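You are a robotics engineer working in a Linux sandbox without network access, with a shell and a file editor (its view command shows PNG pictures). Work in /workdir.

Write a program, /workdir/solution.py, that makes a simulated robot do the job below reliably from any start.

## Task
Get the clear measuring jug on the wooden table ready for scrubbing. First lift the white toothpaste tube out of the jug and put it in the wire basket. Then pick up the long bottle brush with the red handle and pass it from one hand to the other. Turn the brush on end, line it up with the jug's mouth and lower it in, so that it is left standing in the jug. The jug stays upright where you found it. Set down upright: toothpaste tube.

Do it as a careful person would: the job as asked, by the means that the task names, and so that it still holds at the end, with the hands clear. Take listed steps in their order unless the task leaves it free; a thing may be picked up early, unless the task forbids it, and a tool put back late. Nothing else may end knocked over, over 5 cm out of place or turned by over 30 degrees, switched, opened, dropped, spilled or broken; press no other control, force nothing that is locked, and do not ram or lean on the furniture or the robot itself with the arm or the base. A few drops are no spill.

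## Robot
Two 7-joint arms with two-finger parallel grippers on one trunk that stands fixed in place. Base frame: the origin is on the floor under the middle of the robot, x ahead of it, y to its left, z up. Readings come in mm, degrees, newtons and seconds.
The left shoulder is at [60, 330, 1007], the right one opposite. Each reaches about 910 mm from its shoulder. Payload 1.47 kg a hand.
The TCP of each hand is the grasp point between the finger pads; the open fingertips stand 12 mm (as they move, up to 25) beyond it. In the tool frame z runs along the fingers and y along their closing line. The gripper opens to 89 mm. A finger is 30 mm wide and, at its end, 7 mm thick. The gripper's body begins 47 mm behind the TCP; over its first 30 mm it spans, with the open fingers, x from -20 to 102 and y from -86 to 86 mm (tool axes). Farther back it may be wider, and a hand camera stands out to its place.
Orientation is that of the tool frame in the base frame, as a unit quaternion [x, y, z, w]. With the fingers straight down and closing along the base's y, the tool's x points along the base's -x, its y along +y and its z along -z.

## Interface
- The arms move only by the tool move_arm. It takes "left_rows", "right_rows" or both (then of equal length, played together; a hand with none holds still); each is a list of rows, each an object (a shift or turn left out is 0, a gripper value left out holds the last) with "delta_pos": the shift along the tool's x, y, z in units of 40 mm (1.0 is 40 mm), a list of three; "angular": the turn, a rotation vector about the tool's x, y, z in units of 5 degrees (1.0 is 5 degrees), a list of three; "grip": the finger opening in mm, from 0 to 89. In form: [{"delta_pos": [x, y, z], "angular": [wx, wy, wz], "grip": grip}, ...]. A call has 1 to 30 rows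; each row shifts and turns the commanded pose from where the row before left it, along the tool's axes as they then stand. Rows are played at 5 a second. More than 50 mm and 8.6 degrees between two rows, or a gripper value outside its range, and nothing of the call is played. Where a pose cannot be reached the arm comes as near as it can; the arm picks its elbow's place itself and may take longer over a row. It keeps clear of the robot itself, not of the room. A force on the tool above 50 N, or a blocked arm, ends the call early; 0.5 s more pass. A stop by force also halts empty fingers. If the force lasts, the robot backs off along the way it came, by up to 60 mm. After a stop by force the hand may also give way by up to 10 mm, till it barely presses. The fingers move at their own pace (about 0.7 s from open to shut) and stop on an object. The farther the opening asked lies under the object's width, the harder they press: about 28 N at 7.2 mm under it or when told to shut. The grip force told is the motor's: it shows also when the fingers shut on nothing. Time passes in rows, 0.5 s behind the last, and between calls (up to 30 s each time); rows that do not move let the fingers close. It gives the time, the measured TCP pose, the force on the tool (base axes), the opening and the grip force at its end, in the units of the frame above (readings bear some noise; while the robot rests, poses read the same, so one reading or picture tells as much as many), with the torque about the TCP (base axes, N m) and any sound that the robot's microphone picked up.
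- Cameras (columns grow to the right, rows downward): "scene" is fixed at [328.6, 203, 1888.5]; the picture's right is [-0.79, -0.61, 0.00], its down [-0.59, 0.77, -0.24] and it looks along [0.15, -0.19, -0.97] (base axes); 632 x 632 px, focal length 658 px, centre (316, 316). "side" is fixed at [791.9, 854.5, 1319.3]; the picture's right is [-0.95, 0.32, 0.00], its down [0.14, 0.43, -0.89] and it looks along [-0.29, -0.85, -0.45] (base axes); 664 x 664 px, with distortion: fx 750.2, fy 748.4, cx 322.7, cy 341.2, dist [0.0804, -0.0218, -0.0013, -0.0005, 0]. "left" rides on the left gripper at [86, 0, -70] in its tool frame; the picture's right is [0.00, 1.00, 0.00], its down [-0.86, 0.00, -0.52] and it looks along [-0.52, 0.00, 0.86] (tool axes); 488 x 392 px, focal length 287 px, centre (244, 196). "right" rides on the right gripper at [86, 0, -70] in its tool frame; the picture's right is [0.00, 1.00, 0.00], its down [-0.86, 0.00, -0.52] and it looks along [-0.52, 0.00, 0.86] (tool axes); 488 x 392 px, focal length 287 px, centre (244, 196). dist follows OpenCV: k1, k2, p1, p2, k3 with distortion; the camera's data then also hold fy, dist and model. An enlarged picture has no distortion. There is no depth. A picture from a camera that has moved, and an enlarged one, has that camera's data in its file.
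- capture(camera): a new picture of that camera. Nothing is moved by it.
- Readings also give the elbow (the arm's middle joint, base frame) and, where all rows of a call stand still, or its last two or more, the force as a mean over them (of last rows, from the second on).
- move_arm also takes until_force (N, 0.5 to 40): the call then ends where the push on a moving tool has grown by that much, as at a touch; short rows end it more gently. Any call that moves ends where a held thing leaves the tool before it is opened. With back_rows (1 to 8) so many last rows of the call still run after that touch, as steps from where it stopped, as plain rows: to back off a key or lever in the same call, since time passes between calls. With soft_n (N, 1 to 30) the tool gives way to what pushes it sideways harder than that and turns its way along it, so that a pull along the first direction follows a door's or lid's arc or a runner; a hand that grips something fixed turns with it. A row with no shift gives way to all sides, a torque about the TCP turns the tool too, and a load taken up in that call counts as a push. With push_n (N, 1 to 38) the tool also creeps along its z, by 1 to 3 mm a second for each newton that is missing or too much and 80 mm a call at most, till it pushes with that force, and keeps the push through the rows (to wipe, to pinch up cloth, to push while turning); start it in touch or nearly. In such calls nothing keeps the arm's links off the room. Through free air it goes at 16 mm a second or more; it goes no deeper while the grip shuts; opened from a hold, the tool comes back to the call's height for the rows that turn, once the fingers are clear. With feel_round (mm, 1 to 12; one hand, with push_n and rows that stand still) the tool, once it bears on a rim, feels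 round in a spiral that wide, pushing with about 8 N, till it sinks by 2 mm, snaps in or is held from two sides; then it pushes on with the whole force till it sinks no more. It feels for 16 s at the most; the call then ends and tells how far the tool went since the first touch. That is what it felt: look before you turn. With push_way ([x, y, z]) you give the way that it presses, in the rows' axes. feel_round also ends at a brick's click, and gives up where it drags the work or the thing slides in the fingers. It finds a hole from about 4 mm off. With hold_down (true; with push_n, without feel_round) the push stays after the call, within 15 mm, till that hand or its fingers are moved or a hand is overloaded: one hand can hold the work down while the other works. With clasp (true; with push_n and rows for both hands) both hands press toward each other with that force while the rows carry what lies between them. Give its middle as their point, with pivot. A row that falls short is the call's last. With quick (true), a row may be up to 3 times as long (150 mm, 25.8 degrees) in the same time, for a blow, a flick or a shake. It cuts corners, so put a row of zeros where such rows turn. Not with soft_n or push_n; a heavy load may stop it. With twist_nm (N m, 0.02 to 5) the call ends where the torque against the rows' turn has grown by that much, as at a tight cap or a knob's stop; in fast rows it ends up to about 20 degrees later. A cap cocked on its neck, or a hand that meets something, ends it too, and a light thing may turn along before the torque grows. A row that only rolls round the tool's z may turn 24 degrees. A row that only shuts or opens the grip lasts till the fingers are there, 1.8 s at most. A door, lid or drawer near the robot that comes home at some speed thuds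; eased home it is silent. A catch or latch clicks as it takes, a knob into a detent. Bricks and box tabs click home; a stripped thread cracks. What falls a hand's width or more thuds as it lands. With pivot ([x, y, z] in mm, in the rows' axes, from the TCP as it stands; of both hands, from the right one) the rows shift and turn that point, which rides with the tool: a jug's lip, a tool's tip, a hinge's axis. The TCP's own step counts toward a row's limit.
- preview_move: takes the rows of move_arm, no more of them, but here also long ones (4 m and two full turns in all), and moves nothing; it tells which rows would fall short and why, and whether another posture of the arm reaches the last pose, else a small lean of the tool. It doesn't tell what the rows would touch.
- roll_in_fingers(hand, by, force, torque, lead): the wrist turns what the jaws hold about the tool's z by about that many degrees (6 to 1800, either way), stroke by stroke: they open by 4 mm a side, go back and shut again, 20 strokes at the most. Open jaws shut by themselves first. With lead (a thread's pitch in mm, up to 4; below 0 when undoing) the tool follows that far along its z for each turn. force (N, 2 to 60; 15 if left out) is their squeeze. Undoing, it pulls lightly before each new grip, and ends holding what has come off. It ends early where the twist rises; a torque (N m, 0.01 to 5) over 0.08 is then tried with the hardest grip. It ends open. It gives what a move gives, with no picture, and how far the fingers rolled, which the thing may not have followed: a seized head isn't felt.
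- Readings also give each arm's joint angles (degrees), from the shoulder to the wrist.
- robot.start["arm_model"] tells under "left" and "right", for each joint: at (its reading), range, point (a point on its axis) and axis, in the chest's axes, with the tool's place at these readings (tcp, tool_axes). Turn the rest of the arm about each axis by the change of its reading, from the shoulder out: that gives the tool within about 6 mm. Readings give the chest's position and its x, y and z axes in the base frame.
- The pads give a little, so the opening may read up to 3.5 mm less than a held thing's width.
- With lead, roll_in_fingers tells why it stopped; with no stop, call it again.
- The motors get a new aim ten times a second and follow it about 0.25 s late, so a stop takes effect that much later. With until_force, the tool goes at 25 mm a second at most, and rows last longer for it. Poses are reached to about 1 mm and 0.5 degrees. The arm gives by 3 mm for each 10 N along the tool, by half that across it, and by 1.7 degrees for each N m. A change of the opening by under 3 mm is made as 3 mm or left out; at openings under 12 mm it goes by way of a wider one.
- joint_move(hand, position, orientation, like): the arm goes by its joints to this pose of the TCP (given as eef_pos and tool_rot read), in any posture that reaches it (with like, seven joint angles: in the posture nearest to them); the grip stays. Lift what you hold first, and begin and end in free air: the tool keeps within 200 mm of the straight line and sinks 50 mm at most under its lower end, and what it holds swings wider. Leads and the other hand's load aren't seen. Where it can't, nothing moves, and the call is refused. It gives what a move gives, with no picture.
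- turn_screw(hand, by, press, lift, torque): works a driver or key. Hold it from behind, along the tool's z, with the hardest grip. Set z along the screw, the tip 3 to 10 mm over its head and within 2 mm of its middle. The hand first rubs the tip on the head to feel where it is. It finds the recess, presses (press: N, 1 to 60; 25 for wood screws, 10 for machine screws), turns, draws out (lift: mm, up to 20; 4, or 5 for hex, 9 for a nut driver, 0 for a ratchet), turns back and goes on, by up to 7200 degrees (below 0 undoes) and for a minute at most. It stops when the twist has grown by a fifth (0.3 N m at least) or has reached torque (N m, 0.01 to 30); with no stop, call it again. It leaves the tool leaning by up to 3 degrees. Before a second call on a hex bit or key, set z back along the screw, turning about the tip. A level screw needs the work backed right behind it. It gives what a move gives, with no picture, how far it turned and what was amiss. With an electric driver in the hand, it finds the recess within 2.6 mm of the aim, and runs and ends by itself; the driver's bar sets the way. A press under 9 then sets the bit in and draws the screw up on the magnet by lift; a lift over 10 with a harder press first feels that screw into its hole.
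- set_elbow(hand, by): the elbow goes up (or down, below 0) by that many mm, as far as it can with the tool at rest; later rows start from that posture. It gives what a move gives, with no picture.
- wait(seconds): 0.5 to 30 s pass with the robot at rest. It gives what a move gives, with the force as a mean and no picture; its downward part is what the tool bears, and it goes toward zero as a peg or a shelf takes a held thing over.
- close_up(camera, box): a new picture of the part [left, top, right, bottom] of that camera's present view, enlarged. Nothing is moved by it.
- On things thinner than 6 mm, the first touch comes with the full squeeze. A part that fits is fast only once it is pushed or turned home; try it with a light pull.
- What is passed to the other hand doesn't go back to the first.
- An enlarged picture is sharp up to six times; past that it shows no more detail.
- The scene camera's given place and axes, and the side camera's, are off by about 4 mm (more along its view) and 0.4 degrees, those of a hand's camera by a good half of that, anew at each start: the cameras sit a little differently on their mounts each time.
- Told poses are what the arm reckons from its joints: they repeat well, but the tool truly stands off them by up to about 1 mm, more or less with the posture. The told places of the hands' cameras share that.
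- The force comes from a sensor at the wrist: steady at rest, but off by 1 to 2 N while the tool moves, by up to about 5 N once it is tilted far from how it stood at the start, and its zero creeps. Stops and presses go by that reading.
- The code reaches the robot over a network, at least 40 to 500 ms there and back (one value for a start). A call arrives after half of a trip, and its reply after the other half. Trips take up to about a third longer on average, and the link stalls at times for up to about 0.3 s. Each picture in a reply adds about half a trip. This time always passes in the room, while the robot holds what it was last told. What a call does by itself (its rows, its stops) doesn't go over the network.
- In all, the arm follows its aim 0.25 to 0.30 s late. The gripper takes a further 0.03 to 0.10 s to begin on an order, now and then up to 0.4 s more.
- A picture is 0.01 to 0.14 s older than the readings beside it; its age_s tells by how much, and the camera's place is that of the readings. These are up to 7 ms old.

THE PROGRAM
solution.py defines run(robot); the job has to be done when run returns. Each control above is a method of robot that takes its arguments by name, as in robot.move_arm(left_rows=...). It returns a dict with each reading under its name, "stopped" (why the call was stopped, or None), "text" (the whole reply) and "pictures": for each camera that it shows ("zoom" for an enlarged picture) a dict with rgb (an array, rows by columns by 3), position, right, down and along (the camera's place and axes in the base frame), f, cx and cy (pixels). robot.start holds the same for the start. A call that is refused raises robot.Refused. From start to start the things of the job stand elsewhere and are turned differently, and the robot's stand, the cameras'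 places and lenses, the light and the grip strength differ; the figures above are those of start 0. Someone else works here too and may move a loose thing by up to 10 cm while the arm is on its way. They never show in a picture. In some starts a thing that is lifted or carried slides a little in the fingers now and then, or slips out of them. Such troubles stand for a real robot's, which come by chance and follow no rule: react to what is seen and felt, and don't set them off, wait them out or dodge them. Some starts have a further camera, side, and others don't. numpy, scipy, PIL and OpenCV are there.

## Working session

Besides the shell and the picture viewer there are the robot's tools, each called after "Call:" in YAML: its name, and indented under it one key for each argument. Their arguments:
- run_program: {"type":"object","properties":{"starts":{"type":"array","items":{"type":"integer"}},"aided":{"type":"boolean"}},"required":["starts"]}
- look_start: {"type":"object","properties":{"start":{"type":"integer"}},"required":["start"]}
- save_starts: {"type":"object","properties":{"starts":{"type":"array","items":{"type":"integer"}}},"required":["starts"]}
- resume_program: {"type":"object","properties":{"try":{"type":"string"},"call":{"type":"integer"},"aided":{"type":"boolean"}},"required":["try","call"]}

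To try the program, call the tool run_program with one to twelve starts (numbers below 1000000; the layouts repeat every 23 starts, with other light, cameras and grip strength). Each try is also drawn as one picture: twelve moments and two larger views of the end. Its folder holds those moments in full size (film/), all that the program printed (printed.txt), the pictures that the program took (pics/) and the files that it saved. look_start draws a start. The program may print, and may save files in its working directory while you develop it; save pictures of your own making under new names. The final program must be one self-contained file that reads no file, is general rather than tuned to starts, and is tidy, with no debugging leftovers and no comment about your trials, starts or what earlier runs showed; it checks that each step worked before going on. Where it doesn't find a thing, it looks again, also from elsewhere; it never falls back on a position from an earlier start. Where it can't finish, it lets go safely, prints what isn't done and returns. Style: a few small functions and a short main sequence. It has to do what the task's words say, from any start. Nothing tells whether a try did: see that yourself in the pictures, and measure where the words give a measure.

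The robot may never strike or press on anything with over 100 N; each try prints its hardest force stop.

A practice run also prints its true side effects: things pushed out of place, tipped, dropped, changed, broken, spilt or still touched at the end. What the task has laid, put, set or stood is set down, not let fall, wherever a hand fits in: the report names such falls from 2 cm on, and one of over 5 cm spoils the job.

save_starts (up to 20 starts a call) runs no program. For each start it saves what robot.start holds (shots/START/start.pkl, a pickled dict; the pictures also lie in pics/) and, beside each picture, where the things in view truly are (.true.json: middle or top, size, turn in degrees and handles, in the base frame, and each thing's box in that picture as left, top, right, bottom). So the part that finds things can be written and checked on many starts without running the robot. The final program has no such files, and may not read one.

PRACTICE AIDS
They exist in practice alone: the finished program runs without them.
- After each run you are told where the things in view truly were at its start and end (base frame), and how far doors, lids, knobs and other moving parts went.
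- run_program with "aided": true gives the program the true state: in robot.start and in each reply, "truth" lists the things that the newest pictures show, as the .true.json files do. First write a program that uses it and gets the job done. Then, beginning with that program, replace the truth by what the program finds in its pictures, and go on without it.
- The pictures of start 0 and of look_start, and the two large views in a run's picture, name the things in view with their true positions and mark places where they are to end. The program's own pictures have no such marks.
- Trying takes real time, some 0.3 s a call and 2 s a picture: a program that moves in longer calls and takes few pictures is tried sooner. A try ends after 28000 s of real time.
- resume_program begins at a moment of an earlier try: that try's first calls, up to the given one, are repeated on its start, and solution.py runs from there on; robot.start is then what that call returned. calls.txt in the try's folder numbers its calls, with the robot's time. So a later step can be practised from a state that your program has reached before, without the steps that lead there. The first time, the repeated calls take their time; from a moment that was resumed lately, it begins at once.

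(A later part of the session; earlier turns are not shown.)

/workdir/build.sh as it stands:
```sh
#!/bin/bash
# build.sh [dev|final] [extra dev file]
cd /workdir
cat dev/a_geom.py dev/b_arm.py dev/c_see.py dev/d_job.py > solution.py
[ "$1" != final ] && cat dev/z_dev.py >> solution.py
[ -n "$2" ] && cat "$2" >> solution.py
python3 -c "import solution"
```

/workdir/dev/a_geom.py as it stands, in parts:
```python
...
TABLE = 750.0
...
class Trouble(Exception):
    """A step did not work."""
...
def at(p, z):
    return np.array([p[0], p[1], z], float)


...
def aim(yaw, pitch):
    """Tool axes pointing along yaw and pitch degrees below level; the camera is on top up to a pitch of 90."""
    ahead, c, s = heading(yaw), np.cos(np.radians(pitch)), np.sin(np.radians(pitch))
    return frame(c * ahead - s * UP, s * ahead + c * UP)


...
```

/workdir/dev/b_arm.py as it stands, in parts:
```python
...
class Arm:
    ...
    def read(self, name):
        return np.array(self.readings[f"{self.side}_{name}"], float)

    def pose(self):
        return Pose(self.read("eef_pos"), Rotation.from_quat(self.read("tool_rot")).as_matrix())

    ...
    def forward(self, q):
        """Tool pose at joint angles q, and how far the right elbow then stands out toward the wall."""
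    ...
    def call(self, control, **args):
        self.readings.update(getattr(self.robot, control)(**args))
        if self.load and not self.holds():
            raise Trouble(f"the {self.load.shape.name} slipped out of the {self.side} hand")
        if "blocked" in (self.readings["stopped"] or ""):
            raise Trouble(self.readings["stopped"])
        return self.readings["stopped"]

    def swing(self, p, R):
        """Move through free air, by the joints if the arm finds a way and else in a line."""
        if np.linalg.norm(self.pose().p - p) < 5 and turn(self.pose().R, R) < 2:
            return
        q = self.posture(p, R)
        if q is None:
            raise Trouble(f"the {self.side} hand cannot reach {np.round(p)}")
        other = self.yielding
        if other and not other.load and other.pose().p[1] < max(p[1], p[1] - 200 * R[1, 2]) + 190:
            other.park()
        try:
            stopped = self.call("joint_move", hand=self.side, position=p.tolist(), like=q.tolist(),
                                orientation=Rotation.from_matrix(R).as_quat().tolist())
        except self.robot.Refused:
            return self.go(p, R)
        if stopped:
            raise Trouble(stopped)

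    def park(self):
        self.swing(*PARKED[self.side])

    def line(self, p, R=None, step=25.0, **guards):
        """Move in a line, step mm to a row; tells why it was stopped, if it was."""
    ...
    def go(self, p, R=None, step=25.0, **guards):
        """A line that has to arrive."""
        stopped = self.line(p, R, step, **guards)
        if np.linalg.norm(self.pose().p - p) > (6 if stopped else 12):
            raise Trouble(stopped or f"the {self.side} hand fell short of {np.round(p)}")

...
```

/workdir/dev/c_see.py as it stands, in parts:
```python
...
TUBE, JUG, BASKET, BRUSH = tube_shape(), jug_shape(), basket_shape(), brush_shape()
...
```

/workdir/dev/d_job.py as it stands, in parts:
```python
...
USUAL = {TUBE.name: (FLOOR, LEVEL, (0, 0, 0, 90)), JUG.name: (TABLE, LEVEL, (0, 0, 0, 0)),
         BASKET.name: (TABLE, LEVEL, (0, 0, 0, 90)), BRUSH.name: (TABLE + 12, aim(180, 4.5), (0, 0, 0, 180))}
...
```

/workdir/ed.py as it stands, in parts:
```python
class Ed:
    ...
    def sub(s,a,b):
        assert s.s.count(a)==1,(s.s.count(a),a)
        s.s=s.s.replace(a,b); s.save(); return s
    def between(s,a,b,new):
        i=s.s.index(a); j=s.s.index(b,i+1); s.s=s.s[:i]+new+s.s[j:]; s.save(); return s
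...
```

```bash
cd /workdir && cat dev/d_job.py; cat dev/z_dev.py
```

```text
# ---------------------------------------------------------------- looking for things

CRIMP, BRUSH_TIP, STEM, HANDLE = 150, -275, -85, 10  # heights along the tube and the brush
CRAMPED = 520  # with the hand nearer to the shoulder than this, the elbow swings out

# How things rest as a rule, and how the tube and the brush may rest after a fall:
# height of the origin, axes, and the leeway in height and about x, y and z.
USUAL = {TUBE.name: (FLOOR, LEVEL, (0, 0, 0, 90)), JUG.name: (TABLE, LEVEL, (0, 0, 0, 0)),
         BASKET.name: (TABLE, LEVEL, (0, 0, 0, 90)), BRUSH.name: (TABLE + 12, aim(180, 4.5), (0, 0, 0, 180))}
LEANING = {TUBE.name: (FLOOR + 8, LEVEL, (10, 60, 98, 90)), BRUSH.name: (FLOOR + 268, LEVEL, (15, 25, 25, 0))}


def stations(*rows):
    return [Pose(np.array(p, float), aim(yaw, pitch)) for p, yaw, pitch in rows]


VIEWS = {"left": stations(((480, 260, 1200), -5, 48), ((520, 130, 1170), -15, 55), ((620, 420, 1120), -55, 35),
                          ((450, 480, 1170), 0, 50), ((420, 220, 1080), -20, 30)),
         "right": stations(((520, -250, 1250), 5, 62), ((560, 20, 1170), 35, 50), ((480, -20, 1100), 10, 35),
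                           ((430, -130, 1100), -30, 40), ((620, -170, 1200), 30, 50))}


def search(resting, near, reach):
    height, R, leeway = resting
    return Search(Pose(at(near, height), R), (*reach, *leeway), LEVEL)


def shifted(pose, twist=60):
    """Where someone may have pushed a thing."""
    return Search(pose, (130, 130, 0, 0, 0, twist), LEVEL)


class Cell:
    """The robot, and where things were last seen."""

    def __init__(self, robot):
        readings = dict(robot.start)
        self.robot, self.seen, self.passed = robot, {}, False
        self.left = Arm(robot, "left", readings)
        self.right = Arm(robot, "right", readings, self.left)

    def spot(self, shape, cameras, *searches):
        pose = spot(self.robot, shape, cameras, searches)
        if pose:
            self.seen[shape.name] = pose
        return pose

    def look(self, shape, arm, *searches):
        """Look with a hand's camera, and if that fails with the fixed one."""
        return self.spot(shape, [arm.side], *searches) or self.spot(shape, ["scene"], *searches)

    def look_over(self, shape, arm):
        """Look for a thing near where it was, if it was seen before, and on the whole table."""
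        areas = [(self.seen[shape.name].p, (130, 130))] if shape.name in self.seen else []
        return self.look(shape, arm, *[search(USUAL[shape.name], *area) for area in areas + [((650, 50), (330, 600))]])

    def find(self, shape, arm):
        """Look for a thing from one viewpoint after the other."""
        for view in VIEWS[arm.side]:
            arm.swing(*view)
            pose = self.look_over(shape, arm)
            if pose:
                return pose
        raise Trouble(f"the {shape.name} was not found")

    def watch(self, place):
        """Turn the left camera on a place and on what hangs over it."""
        self.left.grip(89)
        self.left.swing(at(place + 290 * heading(110), RIM + 240), aim(-70, -5))

    def study(self, shape, place):
        """How the tube or the brush stands or leans near a place, as both hand cameras see it."""
        if shape is BRUSH:
            (distance, pitch), ways = (190, 15), [LEANING]
        else:
            near = gap(place, self.right.shoulder) < CRAMPED + 60
            (distance, pitch), ways = (-50, 70) if near else (100, 45), [USUAL, LEANING]
        yaw = self.right.bearing(place)
        self.right.swing(at(place - distance * heading(yaw), RIM + 200), aim(yaw, pitch))
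        self.watch(place)
        return self.spot(shape._replace(needed=shape.needed + 0.1), ["left", "right"],
                         *[search(way[shape.name], place, (170, 170)) for way in ways])

    def measure(self, arm):
        """See with the other hand's camera how the load sits in the fingers of arm."""
        tool, load = arm.pose(), arm.load
        visible = gripped(load.shape, -load.held.p @ load.held.R[:, 2])
        pose = self.spot(visible, ["left" if arm is self.right else "right"],
                         Search(arm.carried(), (35, 0, 45, 0, 25, 0), tool.R))
        if pose:
            arm.load = load._replace(held=relative(tool, pose))
        return pose

    def outside(self, places):
        """How far each place lies outside the jug's wall and outside the basket's, seen from above."""
        jug, basket = self.seen[JUG.name], self.seen[BASKET.name]
        return np.array([np.hypot(*(places - jug.p).T[:2]) - 58,
                         np.max(np.abs((places - basket.p) @ basket.R)[:, :2] - (146, 106), 1)])

    def clearance(self, places):
        """Distance of each place from the walls of the jug and the basket, and from the room's wall behind that."""
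        beside, above = np.abs(self.outside(places)).min(0), np.maximum(places[:, 2] - RIM, 0)
        return np.minimum(np.hypot(beside, above), places[:, 1] - min(self.seen[BASKET.name].p[1] - 160, -480))


# ---------------------------------------------------------------- picking up

# A way to hold a thing: the height on it, the fingers' slant toward its foot (over 90 with the camera on that
# side), their opening, and a cost.
Hold = namedtuple("Hold", "station slant opening cost")
Option = namedtuple("Option", "cost start pose opening")  # the hand comes in a line from start to pose


def hand(pose, opening):
    """The hand as balls, their centres and radii: the two fingertips first, the wrist last."""
    y = opening / 2
    side = [(0, y + 4, 18, 4), (11, y + 4, 18, 4), (-11, y + 4, 18, 4), (11, y + 4, -5, 4), (-11, y + 4, -5, 4),
            (0, y + 12, -22, 15), (0, y + 29, -50, 18), (0, 32, -60, 23), (0, 22, -95, 35)]
    balls = np.array([np.multiply(ball, (1, sign, 1, 1)) for ball in side for sign in (1, -1)] + [
        (0, 0, -150, 48), (0, 0, -210, 56), (88, 0, -78, 21), (70, 0, -97, 15), (50, 0, -110, 15), (-48, 0, -100, 22)])
    wrist = pose.p + frame(pose.R[:, 2], -UP - 0.01) @ (76, 0, -247)
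    return np.vstack([pose.p + balls[:, :3] @ pose.R.T, wrist]), np.r_[balls[:, 3], 68]


def room_for(cell, pose, way, opening):
    """How clear of all walls the hand stays as it comes to a pose from that way; no wall may get between its tips."""
    centres, radii = hand(pose, opening)
    astride = centres[0, 2] < RIM and np.any(np.prod(cell.outside(centres[:2]), 1) < 0)
    if astride or np.min(centres[:, 2] - radii) < TABLE:
        return -np.inf
    return min(np.min(cell.clearance(centres + back * unit(way)) - radii) for back in (0, 40, 80, 120))


def choose(cell, arm, options):
    """The reachable option that is best by its cost, the turn to it and the room for the hand."""
    rated = []
    for option in options:
        room = room_for(cell, option.pose, option.start.p - option.pose.p, option.opening)
        if room > -3:
            rated.append((option.cost + 0.08 * turn(arm.pose().R, option.pose.R) + 50 * np.exp(-room / 15), option))
    for _, option in sorted(rated, key=lambda pair: pair[0])[:120]:
        if arm.posture(*option.start) is not None and arm.posture(*option.pose) is not None:
            return option
    raise Trouble(f"the {arm.side} hand finds no room to take or put the thing as it is")


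def putting(arm, cost, pose):
    """The option to lower the load from above the jug's height; the elbow has most room with the hand well out."""
    above = Pose(at(pose.p, max(pose.p[2] + 188, RIM + 100)), pose.R)
    return Option(cost + 0.3 * max(0, CRAMPED - gap(pose.p, arm.shoulder)), above, pose, 72)


def stand_off(grip):
    """How far back from a grip the hand is clear of everything on the table."""
    return np.clip((RIM + 70 - grip.p[2]) / -grip.R[2, 2], 115, 270)


def grips(thing, holds, flatness):
    """Options all round a thing, with the fingertips clear of the table; if it is flat, best by its edges."""
    for hold, roll in product(holds, range(0, 360, 15)):
        p, R = along(thing, hold.station), thing.R @ aim(roll, hold.slant)
        flat, (c, s, _) = flatness(hold.station), np.abs(heading(roll))
        opening = hold.opening - flat * (1 - c)
        extent = np.abs(R[2]) * (15, opening / 2 + 5, 24)
        if R[2, 2] < -0.1 and p[2] > TABLE + 8 + extent[1]:
            grip = backed(Pose(p, R), max(0, FLOOR + 1 + extent.sum() - p[2]) / -R[2, 2])
            cost = hold.cost + 30 * np.hypot(*R[:2, 2]) + flat * s * (1 + 2 * c)
            yield Option(cost, backed(grip, stand_off(grip)), grip, opening)


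def close_in(cell, arm, shape, holds, flatness):
    """Bring the open fingers round a thing, seeing it anew on the way; gives its pose."""
    for _ in range(3):
        thing = cell.seen[shape.name]
        _, _, grip, opening = choose(cell, arm, grips(thing, holds, flatness))
        own = relative(thing, grip)
        for move, back, twist in ((arm.swing, stand_off(grip), 60), (arm.go, 50, 0)):
            move(*backed(grip, back))
            arm.grip(opening)
            thing = cell.spot(shape._replace(needed=0.4), [arm.side], shifted(thing, twist))
            aimed, grip = grip, thing and absolute(thing, own)
            if not thing or gap(aimed.p, grip.p) > 15 or turn(aimed.R, grip.R) > 12:
                arm.go(*backed(aimed, stand_off(aimed)))
                break
        else:
            arm.go(*grip, step=5, until_force=5)
            return thing
    raise Trouble(f"the {shape.name} is not where it was")


def lift(arm, shape, thing, width, height):
    """Take hold and rise straight up to a height, turning about the vertical where the reach demands it."""
    tool = arm.pose()
    poses = (Pose(at(tool.p, height), frame(UP, heading(yaw)) @ tool.R) for yaw in (0, 15, -15, 30, -30, 45, -45))
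    above = next((pose for pose in poses if arm.posture(*pose) is not None), backed(tool, stand_off(tool)))
    arm.take(shape, thing, width, (above, tool))
    arm.go(*above, step=20)


def spine(shape, pose):
    """Points from end to end of the tube or the brush."""
    return along(pose, shape.middle + shape.radius * np.linspace(-0.85, 0.85, 9)[:, None])


def room_on_table(cell, shape, thing):
    """Free space round a thing put down there; the tube also needs it beside the brush and for the next grip."""
    places = spine(shape, thing)
    room = min(cell.outside(places).min(), places[:, 0].min() - cell.seen[JUG.name].p[0] + 300)
    if shape is TUBE:
        room = min(room, cdist(places[:, :2], spine(BRUSH, cell.seen[BRUSH.name])[:, :2]).min() - 15)
    if shape is TUBE and tilt(thing) > 45 and room > 30:
        back = UP + 0.5 * thing.R[:, 2]
        room = min(room, 25 + room_for(cell, Pose(along(thing, 70) + 10 * UP, frame(-back, thing.R[:, 2])), back, 58))
    return room


def table_places(cell, arm):
    """Options for putting the load on the open table: the tube upright or with its cap away, the brush across."""
    shape = arm.load.shape
    sides = range(120, 241, 20) if shape is TUBE else (-90, -60, 60, 90)
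    for place in product(range(480, 661, 30), range(-340, 261, 30)):
        yaw, far = arm.bearing(place), max(0, gap(at(place, 0), arm.shoulder) - 600)
        ways = [(0, UP, heading(yaw), 0, at(place, TABLE))] if shape is TUBE else []
        ways += [(150 + 20 * lean, heading(yaw + side), lean * heading(yaw) - UP, shape.middle, at(place, TABLE + 30))
                 for side, lean in product(sides, (0, 0.4, 0.8))]
        for cost, *way in ways:
            pose = arm.holding(*way)
            room = room_on_table(cell, shape, absolute(pose, arm.load.held))
            if room > 30:
                yield putting(arm, cost + 200 * np.exp(-room / 40) + 0.2 * far, pose)


def let_go(cell, arm):
    """Set down whatever the arm holds, where it came from or on the open table, and take the arm out of the way."""
    with suppress(Trouble):
        if arm.holds():
            above, rest = arm.load.origin or choose(cell, arm, table_places(cell, arm))[1:3]
            arm.swing(*above)
            arm.go(rest.p + 50 * UP, rest.R)
    with suppress(Trouble):
        if arm.holds():
            arm.set_down(TABLE + 12)
    if arm.load:
        cell.seen[arm.load.shape.name] = arm.carried()
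    with suppress(Trouble):
        arm.withdraw()
        arm.park()


# ---------------------------------------------------------------- the tube

# A fallen tube is best held so that it can be stood on the table, else in any way that gets it to an open place.
UPRIGHT_TUBE = [Hold(CRIMP, 35, 72, 0)]
FALLEN_TUBE = [Hold(station, slant, 72 if station > 80 else 58, cost) for heights, slants, cost in (
    ((150,), (35, 55, 80), 0), ((130,), (45, 65, 110, 135), 5),
    ((45,), (28,), 10), ((70,), (22,), 10), ((90,), (14,), 20), ((70, 95), (140,), 25),
    ((25, 45, 70, 95), (-20, -5, 12, 160, 175, 195), 100)) for station, slant in product(heights, slants)]


def find_tube(cell):
    """Study the place where the tube was last, and then one part of the table after the other."""
    last = cell.seen.get(TUBE.name, cell.seen[JUG.name])
    for place in (last.p, cell.seen[BASKET.name].p, (700, 100), (620, -100), (600, -330), (650, 280)):
        with suppress(Trouble):
            tube = cell.study(TUBE, at(place, TABLE))
            if tube:
                return tube
    raise Trouble("the toothpaste tube was not found")


def lift_tube(cell, holds):
    arm = cell.right
    tube = close_in(cell, arm, TUBE, holds, lambda station: -1.5 * np.subtract(*tube_section(station)))
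    edgewise = holds is UPRIGHT_TUBE and abs(arm.pose().R[:, 1] @ tube.R[:, 1]) > 0.9
    lift(arm, TUBE, tube, 49 if edgewise else 0, RIM + 42 + np.linalg.norm(arm.pose().p - tube.p))


def fetch_tube(cell):
    """Lift the standing tube by its crimp; one that has fallen is first stood up on the open table."""
    arm = cell.right
    for _ in range(4):
        tube = find_tube(cell)
        if tilt(tube) < 8:
            break
        lift_tube(cell, FALLEN_TUBE)
        arm.load = arm.load._replace(origin=None)
        let_go(cell, arm)
    else:
        raise Trouble("the fallen tube could not be stood up")
    cell.seen[TUBE.name] = Pose(at(tube.p, FLOOR), frame(UP, tube.R[:, 0]))
    lift_tube(cell, UPRIGHT_TUBE)
    if cell.measure(arm) and np.linalg.norm(arm.load.held.p) > CRIMP + 25:
        raise Trouble("the tube has slid down in the fingers")


def basket_places(arm, basket):
    """Options for standing the tube near the basket's middle."""
    for x, y, swerve in product(range(-60, 61, 15), range(-45, 46, 15), range(-30, 31, 15)):
        place = at(basket.p + basket.R @ (x, y, 0), FLOOR)
        pose = arm.holding(UP, heading(arm.bearing(place) + swerve), 0, place)
        yield putting(arm, 0.3 * gap(place, basket.p) + abs(swerve), pose)


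def set_tube_in_basket(cell):
    arm = cell.right
    for _ in range(4):
        aimed = cell.seen[BASKET.name]
        arm.swing(*choose(cell, arm, basket_places(arm, aimed)).start)
        cell.watch(aimed.p)
        basket = cell.spot(BASKET, ["left", "right"], Search(aimed, (6, 6, 0, 0, 0, 2), LEVEL), shifted(aimed))
        cell.measure(arm)
        if basket and gap(basket.p, aimed.p) < 20 and tilt(arm.carried()) < 5:
            break
    else:
        raise Trouble("the tube could not be lined up over the basket")
    bottom = arm.pose().p[2] - along(arm.carried(), 0)[2] + FLOOR
    if not arm.set_down(bottom - 25) or arm.pose().p[2] > bottom + 20:
        raise Trouble("the tube did not come to rest on the basket's floor")
    cell.seen[TUBE.name] = arm.carried()
    arm.withdraw()


def move_tube(cell):
    cell.find(JUG, cell.left)
    cell.find(BRUSH, cell.left)
    cell.left.park()
    cell.find(BASKET, cell.right)
    fetch_tube(cell)
    set_tube_in_basket(cell)
    tube = find_tube(cell)
    if tilt(tube) > 10 or np.any(np.abs(relative(cell.seen[BASKET.name], tube).p[:2]) > (130, 90)):
        raise Trouble("the tube is not standing upright in the basket")


# ---------------------------------------------------------------- the brush

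BRUSH_HOLDS = {"left": [Hold(STEM, slant, 34, 0) for slant in (0, -17, 163, 180, 197)],
               "right": [Hold(HANDLE, 15, 45, 0), Hold(HANDLE, 30, 45, 0), Hold(STEM, 25, 22, 15)]}
MEETING, TURNING = np.array([560.0, 165.0, 1020.0]), np.array([680.0, 0.0, 1222.0])
CROSSWISE = heading(-70)  # the way the handle points while the brush is carried level


def lift_brush(cell, arm):
    brush = close_in(cell, arm, BRUSH, BRUSH_HOLDS[arm.side], lambda station: 0)
    lift(arm, BRUSH, brush, 0, arm.pose().p[2] + 210)


def receiving(brush):
    """Pose of the right hand round the handle of a level brush."""
    axis = brush.R[:, 2]
    return Pose(along(brush, HANDLE), frame(np.cross(UP, axis) - 0.27 * axis - 0.2 * UP, axis))


def pass_brush(cell):
    left, right = cell.left, cell.right
    right.grip(55)
    left.swing(*left.holding(CROSSWISE, 0.36 * np.cross(CROSSWISE, UP) - UP, STEM, MEETING))
    right.swing(*backed(receiving(left.carried()), 110))
    brush = cell.measure(left)
    if not brush:
        raise Trouble("the brush was not seen in the left hand")
    grip = receiving(brush)
    right.go(*backed(grip, 50))
    right.go(*backed(grip, 2), step=12)
    right.take(BRUSH, brush, 0)
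    cell.passed = True
    left.withdraw()


def fetch_brush(cell):
    """Get the brush into the right hand: by way of the left, or directly once it has been passed."""
    left, right = cell.left, cell.right
    right.park()
    jug = cell.find(JUG, left)
    if cell.passed:
        standing = cell.study(BRUSH, jug.p)
        left.park()
        if not standing:
            cell.find(BRUSH, right)
        lift_brush(cell, right)
    else:
        cell.find(BRUSH, left)
        lift_brush(cell, left)
        pass_brush(cell)
        left.park()


def turn_on_end(arm):
    """Raise the level brush high above the table and roll it bristles down."""
    yaw = arm.bearing(TURNING)
    if tilt(arm.carried()) > 40:
        arm.swing(TURNING, frame(heading(yaw), heading(yaw - 90)))
        arm.swing(TURNING, frame(heading(yaw), UP))


def in_jug(cell, brush, within):
    return brush and max(gap(along(brush, s), cell.seen[JUG.name].p) for s in (-150, BRUSH_TIP)) < within


def lower_brush(cell):
    """Line the brush up with the jug's mouth and lower it to the floor; tells whether it got there."""
    arm, jug = cell.right, cell.seen[JUG.name]
    arm.go(*arm.holding(UP, heading(arm.bearing(jug.p)), BRUSH_TIP, at(jug.p, RIM + 30)), step=20)
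    cell.watch(jug.p)
    if not (cell.look(JUG, cell.left, shifted(jug)) and in_jug(cell, cell.measure(arm), 8)):
        return False
    bottom = arm.pose().p[2] - along(arm.carried(), BRUSH_TIP)[2] + FLOOR
    return arm.set_down(bottom - 20) and arm.pose().p[2] < bottom + 40


def move_brush(cell):
    fetch_brush(cell)
    turn_on_end(cell.right)
    if not any(lower_brush(cell) for _ in range(6)):
        raise Trouble("the brush could not be lowered into the jug")
    cell.right.withdraw()
    if not any(in_jug(cell, cell.study(BRUSH, cell.seen[JUG.name].p), 55) for _ in range(2)):
        raise Trouble("the brush was not seen standing in the jug")


# ---------------------------------------------------------------- the job

def attempt(cell, step, tries=8):
    for _ in range(tries):
        try:
            step(cell)
            return True
        except Trouble as trouble:
            print(f"{step.__name__}: {trouble}")
            for arm in sorted((cell.right, cell.left), key=Arm.holds):
                let_go(cell, arm)
    return False


def run(robot):
    cell = Cell(robot)
    if not attempt(cell, move_tube):
        print("Not done: the tube is not standing in the basket, and the brush is not in the jug.")
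    elif not attempt(cell, move_brush):
        print("Not done: the brush is not standing in the jug.")
    else:
        print("Done.")


# ================================================================ DEV HOOKS
import pickle, sys, time, traceback
np.set_printoptions(precision=1, suppress=True, linewidth=250)
LOG = open('log.txt', 'w')
def log(*a): print(*a, file=LOG, flush=True)
TRUTH, RECORDS, FRESH, SHOTS, CELL = {}, [], set(), [], []
class Spy:
    def __init__(s, robot): s.r = robot; s.start = robot.start; s.Refused = robot.Refused; s.note(robot.start); s.t = 0
    def note(s, r):
        for t in r.get('truth') or []: TRUTH[t['name']] = t; FRESH.add(t['name'])
    def __getattr__(s, name):
        def f(**a):
            try: r = getattr(s.r, name)(**a)
            except s.Refused as e:
                log('REFUSED', name, a.get('hand'), np.array(a.get('position', 0)), e); raise
            s.t = r.get('time_s', s.t)
            if name in ('capture', 'close_up'):
                s.note(r); SHOTS.append((name, a['camera'], list(r['pictures'].values())[0]))
            return r
        return f
_call = Arm.call
def call(self, control, **args):
    q0 = self.read('joint angles')
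    try: return _call(self, control, **args)
    finally:
        r = self.readings; z = self.pose().R[:, 2]
        log(control[:4], self.side[0].upper(), 't%.0f' % r['time_s'], self.read('eef_pos').round().astype(int), 'y%.0f p%.0f' % (np.degrees(np.arctan2(z[1], z[0])), -np.degrees(np.arcsin(np.clip(z[2], -1, 1)))), 'F', self.read('ft_force'), 'op', self.read('opening'), self.read('finger_force'), 'q', self.read('joint angles').round().astype(int), 'out%.0f' % max(self.forward(q0 + s * (self.read('joint angles') - q0))[1] for s in (0.25, 0.5, 0.75, 1)), (r['stopped'] or '')[:80],
            [l[:140] for l in r.get('text', '').split('\n') if ': [' not in l and not l.startswith(('time_s', 'left_', 'right_', 'stopped', 'stops so far', 'hardest press'))] or '')
Arm.call = call
def true_pose(name):
    """pose, comparison point (own z), tilt, key"""
    Rz = lambda a: frame(UP, heading(a))
    if name == TUBE.name: t = TRUTH[name]; return Pose(at(t['centre'], t['centre'][2] - 82.5), Rz(t['yaw'] + 90)), 82.5, t['tilt'], name
    if name == JUG.name: t = TRUTH['measuring jug']; return Pose(at(np.array(t['centre']) - 15 * heading(t['yaw']), 750), np.eye(3)), 0, t['tilt'], 'measuring jug'
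    if name == BASKET.name: t = TRUTH['basket']; return Pose(at(t['top'], 750), Rz(t['yaw'])), 0, 0, 'basket'
    b = TRUTH['bottle brush']; h = np.array(b['handles'][0]); P = Pose(h, frame(h - np.array(b['centre']), np.array([0.3, 0.5, 0.8])))
    return P, 0, tilt(P), 'bottle brush'
_spot, _fit, SCORES = spot, fit, []
def fit(*a):
    r = _fit(*a); SCORES.append(r); return r
def spot(robot, shape, cameras, searches):
    SHOTS.clear(); SCORES.clear(); FRESH.clear()
    for c in EXTRA.get(shape.name, ()):
        if c not in cameras: robot.capture(camera=c)
    pose = _spot(robot, shape, cameras, searches)
    est, score = SCORES[-1]
    msg = 'SPOT#%d %s %s t%.0f %s %s p %s tilt %.0f' % (len(RECORDS), shape.name[-5:], '+'.join(cameras), robot.t, '/'.join('%.2f' % s[1] for s in SCORES), 'ok' if pose else 'NONE', est.p.round().astype(int), tilt(est))
    true = None
    try: true, s, tl, key = true_pose(shape.name)
    except KeyError: pass
    if true:
        err = along(est, s) - along(true, s)
        ang = np.degrees(np.arccos(np.clip(est.R[:, 2] @ true.R[:, 2] if shape.name == 'brush' else abs(est.R[:, 0] @ true.R[:, 0]), -1, 1))) * (shape.name != 'jug') * (tl < 8 or shape.name == 'brush')
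        msg += ' (true %.0f) err %s %.0fdeg%s' % (tl, err.round().astype(int), ang, '' if key in FRESH else ' (stale)')
        if pose and key in FRESH and (np.linalg.norm(err) > (25 if 'scene' in cameras or shape is BASKET else 12) or ang > 15 or abs(tl - tilt(est)) > 12): msg += ' WRONG'
    log(msg)
    RECORDS.append(dict(shape=shape.name, cameras=list(cameras), searches=[(tuple(q.guess), q.span, q.axes) for q in searches], est=tuple(est), score=score, t=robot.t, ok=bool(pose),
                        true=true and tuple(true), fresh=bool(true) and key in FRESH, truth=dict(TRUTH),
                        shots=[(n, c, {k: (cv2.imencode('.png', v)[1] if k == 'rgb' else v) for k, v in p.items()}) for n, c, p in SHOTS]))
    return pose
_choose = choose
def choose(cell, arm, options):
    t = time.time(); o = _choose(cell, arm, options)
    c, r = hand(o.pose, o.opening); room = np.min(cell.clearance(c) - r)
    log('CHOSE cost %.0f room %.0f' % (o.cost, room), o.pose.p.round(), 'z', 100 * o.pose.R[:, 2], 'x', 100 * o.pose.R[:, 0], '%.1fs' % (time.time() - t)); return o
_print = print
def print(*a, **k):
    _print(*a, **k)
    if 'file' not in k: _print('PRINT', *a, file=LOG, flush=True)
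EXTRA = {}
_run = run
def run(robot):
    try: _run(Spy(robot))
    except Exception: print('CRASH', traceback.format_exc()[-700:])
    pickle.dump(RECORDS, open('records.pkl', 'wb'))
```

```bash
cd /workdir && cat dev/x2.py dev/x3.py ed.py lg.sh lt.sh sm.sh; cat t16.py; ls runs | tail -30
```

```text
import os
_set = set_tube_in_basket
DONE = []
def set_tube_in_basket(cell):
    if DONE: return _set(cell)
    DONE.append(1)
    arm = cell.right; rng = np.random.default_rng(int.from_bytes(os.urandom(4), 'little'))
    kind = rng.choice(KINDS)
    p, R = choose(cell, arm, basket_places(arm, cell.seen[BASKET.name])).pose
    p = at(p, 1092); p0, R0 = arm.pose()
    s = {'basket': 1, 'way': rng.uniform(0.15, 0.9), 'jug': rng.uniform(0.02, 0.12)}[kind]
    Rs = R0 @ Rotation.from_rotvec(s * Rotation.from_matrix(R0.T @ R).as_rotvec()).as_matrix()
    Rs = Rotation.from_rotvec(np.radians(rng.normal(0, 3, 3))).as_matrix() @ Rs
    arm.swing(p0 + s * (p - p0), Rs)
    if kind == 'basket': arm.go(arm.pose().p - rng.uniform(0, 130) * UP)
    print('DROP', kind, '%.2f' % s, arm.pose().p.round())
    arm.grip(89)
    cell.seen[TUBE.name] = arm.carried(); arm.load = None
    raise Trouble('test drop')
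KINDS = ['basket', 'basket', 'way', 'way', 'jug']
def move_brush(cell): pass

def _run(robot):
    cell = Cell(robot); arm = cell.right
    cell.left.park()
    def jm(p, R, q):
        try:
            arm.readings.update(robot.r.joint_move(hand='right', position=p.tolist(), orientation=Rotation.from_matrix(R).as_quat().tolist(), **({} if q is None else {'like': q.tolist()})))
            return 'ok %s' % arm.read('joint angles').round().astype(int)
        except robot.Refused: return 'NO'
    for p, pitch in (((581,-21,1034),14),((581,-21,1034),22),((581,-21,1034),28),((581,-21,1034),35),((581,-21,1150),14),((581,-21,1150),22),((640,30,1034),14),((640,30,1034),22),((522,7,1017),22),((602,-378,1096),27),((602,-378,1096),32),((606,-320,1090),29),((560,-369,1086),18)):
        p = np.array(p, float); R = aim(arm.bearing(p), pitch)
        for name, start in (('park', PARKED['right']), ('low', Pose(np.array([571, 9, 1040.]), frame(np.array([-.04, .34, -.94]), np.array([0, -1., 0]))))):
            jm(*PARKED['right'], arm.posture(*PARKED['right'])); jm(*start, arm.posture(*start))
            q = arm.posture(p, R)
            a = jm(p, R, q)
            log('RES', p, pitch, name, None if q is None else q.round().astype(int), a, jm(p, R, None) if a == 'NO' else '')
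class Ed:
    def __init__(s,f): s.f='/workdir/dev/'+f; s.s=open(s.f).read()
    def sub(s,a,b):
        assert s.s.count(a)==1,(s.s.count(a),a)
        s.s=s.s.replace(a,b); s.save(); return s
    def between(s,a,b,new):
        i=s.s.index(a); j=s.s.index(b,i+1); s.s=s.s[:i]+new+s.s[j:]; s.save(); return s
    def save(s): open(s.f,'w').write(s.s)
#!/bin/bash
# lg.sh run : compact log
sed -E "s/ q \[[^]]*\]//; s/\['stops so far[^]]*\]//; s/ F \[ */ F[/; s/  +/ /g; s/\[ /[/g" runs/$1*/log.txt | cut -c1-${2:-200}
#!/bin/bash
# lt.sh run [width]: tube-recovery log
./lg.sh $1 ${2:-150} | grep -vE "^(join|move) L|jug left|brush left|asket right|\[5(19|20|21) -2(49|50|51) 12|\[5(59|60|61) -(199|200|201) 11" | sed -n '/DROP/,$p' | grep -v "^wait" | sed -E 's/stopped in row [0-9]+ \(right hand\): the force.*/TOUCH/; s/ out-?[0-9]+//'
#!/bin/bash
# sm.sh run-prefix : what is out of the ordinary in each try
for d in runs/$1*; do echo "== $d $(grep -oE ' t[0-9]+ ' $d/log.txt | tail -1)"; grep -E "WRONG|PRINT|REFUSED|CRASH|leant|out of reach|passed its limit|thud|sound|left the tool|NONE|out1[6-9][0-9]|out2[0-9][0-9]" $d/log.txt | grep -v "^SPOT#1  tube right" | sed -E "s/ F \[[^]]*\]//; s/  +/ /g; s/\[ /[/g" | cut -c1-${2:-190}; done
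# offline: can a fallen tube be got upright (kinematics and room only)?
from t13 import *
rng=np.random.default_rng(int(sys.argv[1]))
flat=lambda station: -1.5 * np.subtract(*tube_section(station))
def pose(cap,yaw,tl): return Pose(cap,frame(np.sin(np.radians(tl))*heading(yaw)+np.cos(np.radians(tl))*UP,UP-0.01))
def sample(c,kind):
    B,J=c.seen['basket'],c.seen['jug']
    while True:
        yaw=rng.uniform(0,360)
        if kind=='jug':
            tl=rng.uniform(15,28);cap=at(J.p-heading(yaw)*(146*np.tan(np.radians(tl))-50),760);t=pose(cap,yaw,tl)
            return Pose(t.p,t.R@frame(UP,heading(rng.normal(0,25))))
        if kind=='lean':
            cap=at(B.p+B.R@(rng.uniform(-115,115),rng.uniform(-75,75),0),768);d=next(s for s in range(0,400,3) if c.outside(np.array([cap+s*heading(yaw)+k*25*heading(yaw+90) for k in (-1,1)]))[1].max()>-6)
            if not 45<d<150: continue
            return pose(cap,yaw,np.degrees(np.arcsin(d/163)))
        if kind=='flat': t=pose(at(B.p+B.R@(rng.uniform(-120,120),rng.uniform(-80,80),0),774),yaw,96)
        else: t=pose(at(J.p+rng.uniform(0,1)*(B.p-J.p)+rng.normal(0,50,3),770),yaw,96)
        P=np.array([t.p+t.R@(0,k*w,s) for s,w in ((0,18),(80,20),(163,27)) for k in (-1,1)]);o=c.outside(P)
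        if (o[1].max()<-9 if kind=='flat' else o.min()>0): return t
for kind in sys.argv[2].split(','):
    out=[]
    for k in range(int(sys.argv[3])):
        n=rng.integers(23);c=cell_of(n);a=c.right;t=sample(c,kind);s=''
        for step in range(4):
            try: o=choose(c,a,grips(t,FALLEN_TUBE,flat))
            except Trouble: s+='NOGRIP';break
            cen,r=hand(o.pose,o.opening);room=np.min(c.clearance(cen)-r)
            held=relative(o.pose,t);a.load=Load(TUBE,held,0,None)
            s+='g%.0f'%room if step==0 else 'g'
            try: o=choose(c,a,table_places(c,a))
            except Trouble: s+='NOPLACE';break
            t=absolute(o.pose,held)
            if tilt(t)<3:
                try: choose(c,a,grips(Pose(at(t.p,754),frame(UP,t.R[:,0])),UPRIGHT_TUBE,flat));s+='U'
                except Trouble: s+='UNOGRIP'
                break
            t=pose(at(t.p,770),np.degrees(np.arctan2(t.R[1,2],t.R[0,2])),96);s+='L'
        out.append('%d:%s'%(n,s))
    print(kind,' '.join(out),flush=True)
021_start1
021_start11
021_start12
021_start4
021_start5
021_start6
021_start8
021_start9
022_start11
023_start10
023_start11
023_start12
023_start13
023_start14
023_start17
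023_start4
023_start6
024_start15
024_start16
024_start18
024_start19
024_start20
024_start21
025_start16
025_start18
025_start19
025_start20
025_start21
025_start22
026_start20
```

```bash
cd /workdir && cat > e_1.py <<'EOF'
from ed import Ed
b = Ed('b_arm.py')
b.between('        try:\n            stopped = self.call("joint_move"', '    def park(self)', '''        self.by_joints(p, R, q)

    def by_joints(self, p, R, q, splits=3):
        """Move to a pose in the posture q. A way that is refused is halved, and its last bit gone in a line."""
        try:
            stopped = self.call("joint_move", hand=self.side, position=p.tolist(), like=q.tolist(),
                                orientation=Rotation.from_matrix(R).as_quat().tolist())
        except self.robot.Refused:
            if not splits:
                return self.go(p, R)
            middle = (self.read("joint angles") + q) / 2
            way, lowest = self.forward(middle)[0], min(p[2], self.pose().p[2])
            self.by_joints(at(way.p, max(way.p[2], lowest)), way.R, middle, splits - 1)
            return self.by_joints(p, R, q, splits - 1)
        if stopped:
            raise Trouble(stopped)

''')
b.sub('"""Move through free air, by the joints if the arm finds a way and else in a line."""', '"""Move through free air to a pose, into a good posture for it."""')
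d = Ed('d_job.py')
d.sub('''LEANING = {TUBE''', '''LYING = {TUBE.name: (TABLE + 22, aim(0, 6.5), (4, 0, 0, 180))}
LEANING = {TUBE''')
d.sub('[USUAL, LEANING]', '[USUAL, LYING, LEANING]')
d.sub('tries=8', 'tries=12')
EOF
python3 e_1.py && ./build.sh dev && grep -h REFUSED runs/025*/log.txt | cut -c1-330 | head -3
```

```text
REFUSED joint_move right [ 522.5    7.2 1017. ] it found no way there; nothing moved
REFUSED joint_move right [ 581.1  -21.2 1034.4] it found no way there; nothing moved
REFUSED joint_move right [ 581.7  -20.8 1015.6] it found no way there; nothing moved
```

Call:
run_program:
  starts: [15,16,18,19,20,21,22]
  aided: true

```text
start 15: the program ran to its end; ended at 217 s after 147 calls; force stops 0; side effects: none; picture: runs/027_start15/film.png
truly, at the start (base frame, mm): toothpaste tube middle [730.0, 58.0, 836.0], turned -90.0 degrees; basket top [551.0, -227.0, 755.0], turned -1.0 degrees; bottle brush middle [683.0, 281.0, 782.0], turned -10.0 degrees; measuring jug middle [730.0, 43.0, 822.0], turned -90.0 degrees; wire basket middle [551.0, -227.0, 825.0], turned -1.0 degrees
truly, at the end (base frame, mm): toothpaste tube middle [565.0, -229.0, 837.0], turned -80.0 degrees; basket top [551.0, -227.0, 755.0], turned -2.0 degrees; bottle brush middle [738.0, 50.0, 915.0], turned 129.0 degrees; measuring jug middle [730.0, 43.0, 822.0], turned -90.0 degrees; wire basket middle [551.0, -227.0, 825.0], turned -2.0 degrees; yellow bottle lid middle [994.0, 254.0, 907.0], turned to -0.0 degrees (shut 0.0, open 150.0)
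truly, parts that move: navy bottle lid turns from 0 (shut) to 150 (open) degrees: -0 at the start, -0 to -0 on the way, -0 at the end; navy bottle lid turns from 0 (shut) to 150 (open) degrees: -0 at the start, -0 to -0 on the way, -0 at the end; cream bottle lid turns from 0 (shut) to 150 (open) degrees: -0 at the start, -0 to -0 on the way, -0 at the end; yellow bottle lid turns from 0 (shut) to 150 (open) degrees: -0 at the start, -0 to -0 on the way, -0 at the end; navy bottle lid turns from 0 (shut) to 150 (open) degrees: -0 at the start, -0 to -0 on the way, -0 at the end
move_tube: the toothpaste tube slipped out of the right hand
move_brush: the brush slipped out of the left hand
Done.

start 16: the program ran to its end; ended at 158 s after 105 calls; force stops 0; side effects: none; picture: runs/027_start16/film.png
truly, at the start (base frame, mm): toothpaste tube middle [730.0, 32.0, 836.0], turned -90.0 degrees; basket top [601.0, -350.0, 755.0], turned 179.0 degrees; bottle brush middle [622.0, 354.0, 782.0], turned 81.0 degrees; measuring jug middle [730.0, 17.0, 822.0], turned -90.0 degrees; wire basket middle [601.0, -350.0, 825.0], turned 179.0 degrees
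truly, at the end (base frame, mm): toothpaste tube middle [614.0, -350.0, 837.0], turned -92.0 degrees; basket top [601.0, -350.0, 755.0], turned 179.0 degrees; bottle brush middle [727.0, 44.0, 915.0], turned -61.0 degrees; measuring jug middle [730.0, 17.0, 822.0], turned -90.0 degrees; wire basket middle [601.0, -350.0, 825.0], turned 179.0 degrees; yellow bottle lid middle [994.0, 227.0, 907.0], turned to -0.0 degrees (shut 0.0, open 150.0)
truly, parts that move: navy bottle lid turns from 0 (shut) to 150 (open) degrees: -0 at the start, -0 to -0 on the way, -0 at the end; navy bottle lid turns from 0 (shut) to 150 (open) degrees: -0 at the start, -0 to -0 on the way, -0 at the end; cream bottle lid turns from 0 (shut) to 150 (open) degrees: -0 at the start, -0 to -0 on the way, -0 at the end; yellow bottle lid turns from 0 (shut) to 150 (open) degrees: -0 at the start, -0 to -0 on the way, -0 at the end; navy bottle lid turns from 0 (shut) to 150 (open) degrees: -0 at the start, -0 to -0 on the way, -0 at the end
Done.

start 18: the program ran to its end; ended at 139 s after 96 calls; force stops 0; side effects: none; picture: runs/027_start18/film.png
truly, at the start (base frame, mm): toothpaste tube middle [730.0, 123.0, 836.0], turned -90.0 degrees; basket top [577.0, -270.0, 755.0], turned 116.0 degrees; bottle brush middle [590.0, 357.0, 782.0], turned 81.0 degrees; measuring jug middle [730.0, 108.0, 822.0], turned -90.0 degrees; wire basket middle [577.0, -270.0, 825.0], turned 116.0 degrees
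truly, at the end (base frame, mm): toothpaste tube middle [605.0, -261.0, 837.0], turned -84.0 degrees; basket top [577.0, -270.0, 755.0], turned 116.0 degrees; bottle brush middle [723.0, 132.0, 916.0], turned -58.0 degrees; measuring jug middle [730.0, 108.0, 822.0], turned -90.0 degrees; wire basket middle [577.0, -270.0, 825.0], turned 116.0 degrees; yellow bottle lid middle [994.0, 318.0, 907.0], turned to -0.0 degrees (shut 0.0, open 150.0)
truly, parts that move: navy bottle lid turns from 0 (shut) to 150 (open) degrees: -0 at the start, -0 to -0 on the way, -0 at the end; navy bottle lid turns from 0 (shut) to 150 (open) degrees: -0 at the start, -0 to -0 on the way, -0 at the end; cream bottle lid turns from 0 (shut) to 150 (open) degrees: -0 at the start, -0 to -0 on the way, -0 at the end; yellow bottle lid turns from 0 (shut) to 150 (open) degrees: -0 at the start, -0 to -0 on the way, -0 at the end; navy bottle lid turns from 0 (shut) to 150 (open) degrees: -0 at the start, -0 to -0 on the way, -0 at the end
Done.

start 19: the program ran to its end; ended at 175 s after 114 calls; force stops 0; side effects: none; picture: runs/027_start19/film.png
truly, at the start (base frame, mm): toothpaste tube middle [730.0, 132.0, 836.0], turned -90.0 degrees; basket top [558.0, -243.0, 755.0], turned -135.0 degrees; bottle brush middle [507.0, 210.0, 782.0], turned 78.0 degrees; measuring jug middle [730.0, 117.0, 822.0], turned -90.0 degrees; wire basket middle [558.0, -243.0, 825.0], turned -135.0 degrees
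truly, at the end (base frame, mm): toothpaste tube middle [557.0, -242.0, 837.0], turned -80.0 degrees; basket top [558.0, -243.0, 755.0], turned -135.0 degrees; bottle brush middle [726.0, 136.0, 915.0], turned -69.0 degrees; measuring jug middle [730.0, 117.0, 822.0], turned -90.0 degrees; wire basket middle [558.0, -243.0, 825.0], turned -135.0 degrees; yellow bottle lid middle [994.0, 327.0, 907.0], turned to -0.0 degrees (shut 0.0, open 150.0)
truly, parts that move: cream bottle lid turns from 0 (shut) to 150 (open) degrees: -0 at the start, -0 to -0 on the way, -0 at the end; yellow bottle lid turns from 0 (shut) to 150 (open) degrees: -0 at the start, -0 to -0 on the way, -0 at the end; navy bottle lid turns from 0 (shut) to 150 (open) degrees: -0 at the start, -0 to -0 on the way, -0 at the end; navy bottle lid turns from 0 (shut) to 150 (open) degrees: -0 at the start, -0 to -0 on the way, -0 at the end; navy bottle lid turns from 0 (shut) to 150 (open) degrees: -0 at the start, -0 to -0 on the way, -0 at the end
move_brush: the brush slipped out of the left hand
Done.

start 20: the program ran to its end; ended at 177 s after 91 calls; force stops 0; side effects: none; picture: runs/027_start20/film.png
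truly, at the start (base frame, mm): toothpaste tube middle [780.0, 26.0, 836.0], turned -90.0 degrees; basket top [582.0, -309.0, 755.0], turned 15.0 degrees; bottle brush middle [612.0, 358.0, 782.0], turned 82.0 degrees; measuring jug middle [780.0, 11.0, 822.0], turned -90.0 degrees
truly, at the end (base frame, mm): toothpaste tube middle [584.0, -313.0, 837.0], turned -89.0 degrees; basket top [582.0, -309.0, 755.0], turned 15.0 degrees; bottle brush middle [775.0, 30.0, 915.0], turned -65.0 degrees; measuring jug middle [780.0, 11.0, 822.0], turned -90.0 degrees; wire basket middle [582.0, -309.0, 825.0], turned 15.0 degrees; yellow bottle lid middle [1044.0, 221.0, 907.0], turned to -0.0 degrees (shut 0.0, open 150.0)
truly, parts that move: navy bottle lid turns from 0 (shut) to 150 (open) degrees: -0 at the start, -0 to -0 on the way, -0 at the end; navy bottle lid turns from 0 (shut) to 150 (open) degrees: -0 at the start, -0 to -0 on the way, -0 at the end; cream bottle lid turns from 0 (shut) to 150 (open) degrees: -0 at the start, -0 to -0 on the way, -0 at the end; yellow bottle lid turns from 0 (shut) to 150 (open) degrees: -0 at the start, -0 to -0 on the way, -0 at the end; navy bottle lid turns from 0 (shut) to 150 (open) degrees: -0 at the start, -0 to -0 on the way, -0 at the end
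Done.

start 21: the program ran to its end; ended at 482 s after 311 calls; force stops 0; side effects: none; picture: runs/027_start21/film.png
truly, at the start (base frame, mm): toothpaste tube middle [780.0, 97.0, 836.0], turned -90.0 degrees; basket top [582.0, -205.0, 755.0], turned 16.0 degrees; bottle brush middle [577.0, 353.0, 782.0], turned -135.0 degrees; measuring jug middle [780.0, 82.0, 822.0], turned -90.0 degrees; wire basket middle [582.0, -205.0, 825.0], turned 16.0 degrees
truly, at the end (base frame, mm): toothpaste tube middle [596.0, -202.0, 837.0], turned 102.0 degrees; basket top [581.0, -206.0, 755.0], turned 16.0 degrees; bottle brush middle [773.0, 107.0, 915.0], turned -60.0 degrees; measuring jug middle [780.0, 82.0, 822.0], turned -90.0 degrees; wire basket middle [581.0, -206.0, 825.0], turned 16.0 degrees; yellow bottle lid middle [1044.0, 293.0, 907.0], turned to -0.0 degrees (shut 0.0, open 150.0)
truly, parts that move: navy bottle lid turns from 0 (shut) to 150 (open) degrees: -0 at the start, -0 to -0 on the way, -0 at the end; navy bottle lid turns from 0 (shut) to 150 (open) degrees: -0 at the start, -0 to -0 on the way, -0 at the end; cream bottle lid turns from 0 (shut) to 150 (open) degrees: -0 at the start, -0 to -0 on the way, -0 at the end; yellow bottle lid turns from 0 (shut) to 150 (open) degrees: -0 at the start, -0 to -0 on the way, -0 at the end; navy bottle lid turns from 0 (shut) to 150 (open) degrees: -0 at the start, -0 to -0 on the way, -0 at the end
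move_tube: the toothpaste tube slipped out of the right hand
move_tube: the toothpaste tube slipped out of the right hand
move_tube: the right hand did not get hold of the toothpaste tube
move_tube: the toothpaste tube slipped out of the right hand
move_tube: the toothpaste tube slipped out of the right hand
Done.

start 22: the program ran to its end; ended at 194 s after 119 calls; force stops 0; side effects: none; picture: runs/027_start22/film.png
truly, at the start (base frame, mm): toothpaste tube middle [780.0, 43.0, 836.0], turned -90.0 degrees; basket top [590.0, -290.0, 755.0], turned -58.0 degrees; bottle brush middle [694.0, 224.0, 782.0], turned -24.0 degrees; measuring jug middle [780.0, 28.0, 822.0], turned -90.0 degrees; wire basket middle [590.0, -290.0, 825.0], turned -58.0 degrees
truly, at the end (base frame, mm): toothpaste tube middle [616.0, -278.0, 837.0], turned -86.0 degrees; basket top [590.0, -290.0, 755.0], turned -58.0 degrees; bottle brush middle [789.0, 35.0, 915.0], turned 178.0 degrees; measuring jug middle [780.0, 28.0, 822.0], turned -90.0 degrees; wire basket middle [590.0, -290.0, 825.0], turned -58.0 degrees; yellow bottle lid middle [1044.0, 239.0, 907.0], turned to -0.0 degrees (shut 0.0, open 150.0)
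truly, parts that move: navy bottle lid turns from 0 (shut) to 150 (open) degrees: -0 at the start, -0 to -0 on the way, -0 at the end; navy bottle lid turns from 0 (shut) to 150 (open) degrees: -0 at the start, -0 to -0 on the way, -0 at the end; cream bottle lid turns from 0 (shut) to 150 (open) degrees: -0 at the start, -0 to -0 on the way, -0 at the end; yellow bottle lid turns from 0 (shut) to 150 (open) degrees: -0 at the start, -0 to -0 on the way, -0 at the end; navy bottle lid turns from 0 (shut) to 150 (open) degrees: -0 at the start, -0 to -0 on the way, -0 at the end
move_brush: the brush slipped out of the left hand
Done.
```

```bash
cd /workdir && ./sm.sh 027 170
```

```text
== runs/027_start15  t214 
move R t37 [730 60 1009] y-1 p35 op 48.8 0.0 q [59 40 -35 82 -32 21 66] out-54 stopped in row 6 (right hand): the held thing left the tool; the commanded pose 
PRINT move_tube: the toothpaste tube slipped out of the right hand
SPOT#19 brush left t125 0.32/0.32 NONE p [557 387 762] tilt 94 (true 100) err [-1 12 -1] 7deg
join L t144 [575 182 1025] y-170 p72 op 0.0 22.8 q [13 28 0 68 7 100 114] out0 stopped (left hand): the held thing left the tool; the commanded pose is now the ['heard: t
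PRINT move_brush: the brush slipped out of the left hand
PRINT Done.
== runs/027_start16  t155 
join R t12 [520 -250 1250] y6 p62 op 88.7 0.0 q [5 -18 4 99 -1 71 5] out160 
SPOT#13 brush left t90 0.49/0.49 ok p [553 178 762] tilt 94 (true 100) err [1 -17 -1] 5deg WRONG
PRINT Done.
== runs/027_start18  t137 
PRINT Done.
== runs/027_start19  t172 
join R t12 [520 -250 1250] y4 p62 op 88.7 0.1 q [8 -18 2 99 -2 71 6] out180 
move L t97 [500 180 884] y76 p85 op 0.0 22.7 q [19 5 2 125 -6 50 102] out0 stopped in row 6 (left hand): the held thing left the tool; the commanded pose i 
PRINT move_brush: the brush slipped out of the left hand
PRINT Done.
== runs/027_start20  t172 
join R t14 [520 -250 1249] y5 p62 op 88.7 0.0 q [7 -18 3 99 -2 71 5] out164 
SPOT#8 tube left t54 0.69/0.71 ok p [583 -314 931] tilt 2 (true 3) err [-2 0 -14] 2deg WRONG
PRINT Done.
== runs/027_start21  t480 
join R t12 [520 -250 1250] y5 p62 op 88.8 0.2 q [8 -18 3 99 -2 71 6] out164 
join R t44 [601 -201 1105] y13 p36 op 48.8 0.0 q [11 -14 2 136 -1 4 1] out139 stopped (right hand): the held thing left the tool; the commanded pose is now th ['heard: th
PRINT move_tube: the toothpaste tube slipped out of the right hand
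move R t86 [581 -191 867] y67 p71 op 0.0 21.6 q [8 14 3 120 24 38 -23] out119 stopped in row 5 (right hand): the held thing left the tool; the commanded pose 
PRINT move_tube: the toothpaste tube slipped out of the right hand
SPOT#21 tube right t172 0.44/0.45 ok p [604 279 777] tilt 96 (true 97) err [14 64 7] 0deg WRONG
PRINT move_tube: the right hand did not get hold of the toothpaste tube
move R t279 [600 143 1013] y27 p35 op 48.8 0.1 q [39 38 23 71 113 -36 -112] out-57 stopped in row 6 (right hand): the held thing left the tool; the commanded pose 
PRINT move_tube: the toothpaste tube slipped out of the right hand
move R t322 [599 144 980] y27 p35 op 49.6 0.1 q [43 38 16 78 108 -30 -102] out-61 stopped in row 5 (right hand): the held thing left the tool; the commanded pose 
PRINT move_tube: the toothpaste tube slipped out of the right hand
REFUSED joint_move right [586.5 -204.5 1100.8] it found no way there; nothing moved
REFUSED joint_move right [586.5 -204.5 1100.8] it found no way there; nothing moved
PRINT Done.
== runs/027_start22  t191 
join R t13 [520 -250 1250] y5 p62 op 88.7 0.1 q [8 -18 3 99 -2 72 6] out174 
SPOT#6 tube left t41 0.66/0.66 ok p [770 46 942] tilt 16 (true 1) err [12 1 -3] 16deg WRONG
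join L t111 [639 209 998] y80 p83 op 0.0 22.9 q [16 24 -2 81 -6 76 32] out0 stopped (left hand): the held thing left the tool; the commanded pose is now the ['heard: thud
PRINT move_brush: the brush slipped out of the left hand
PRINT Done.
```

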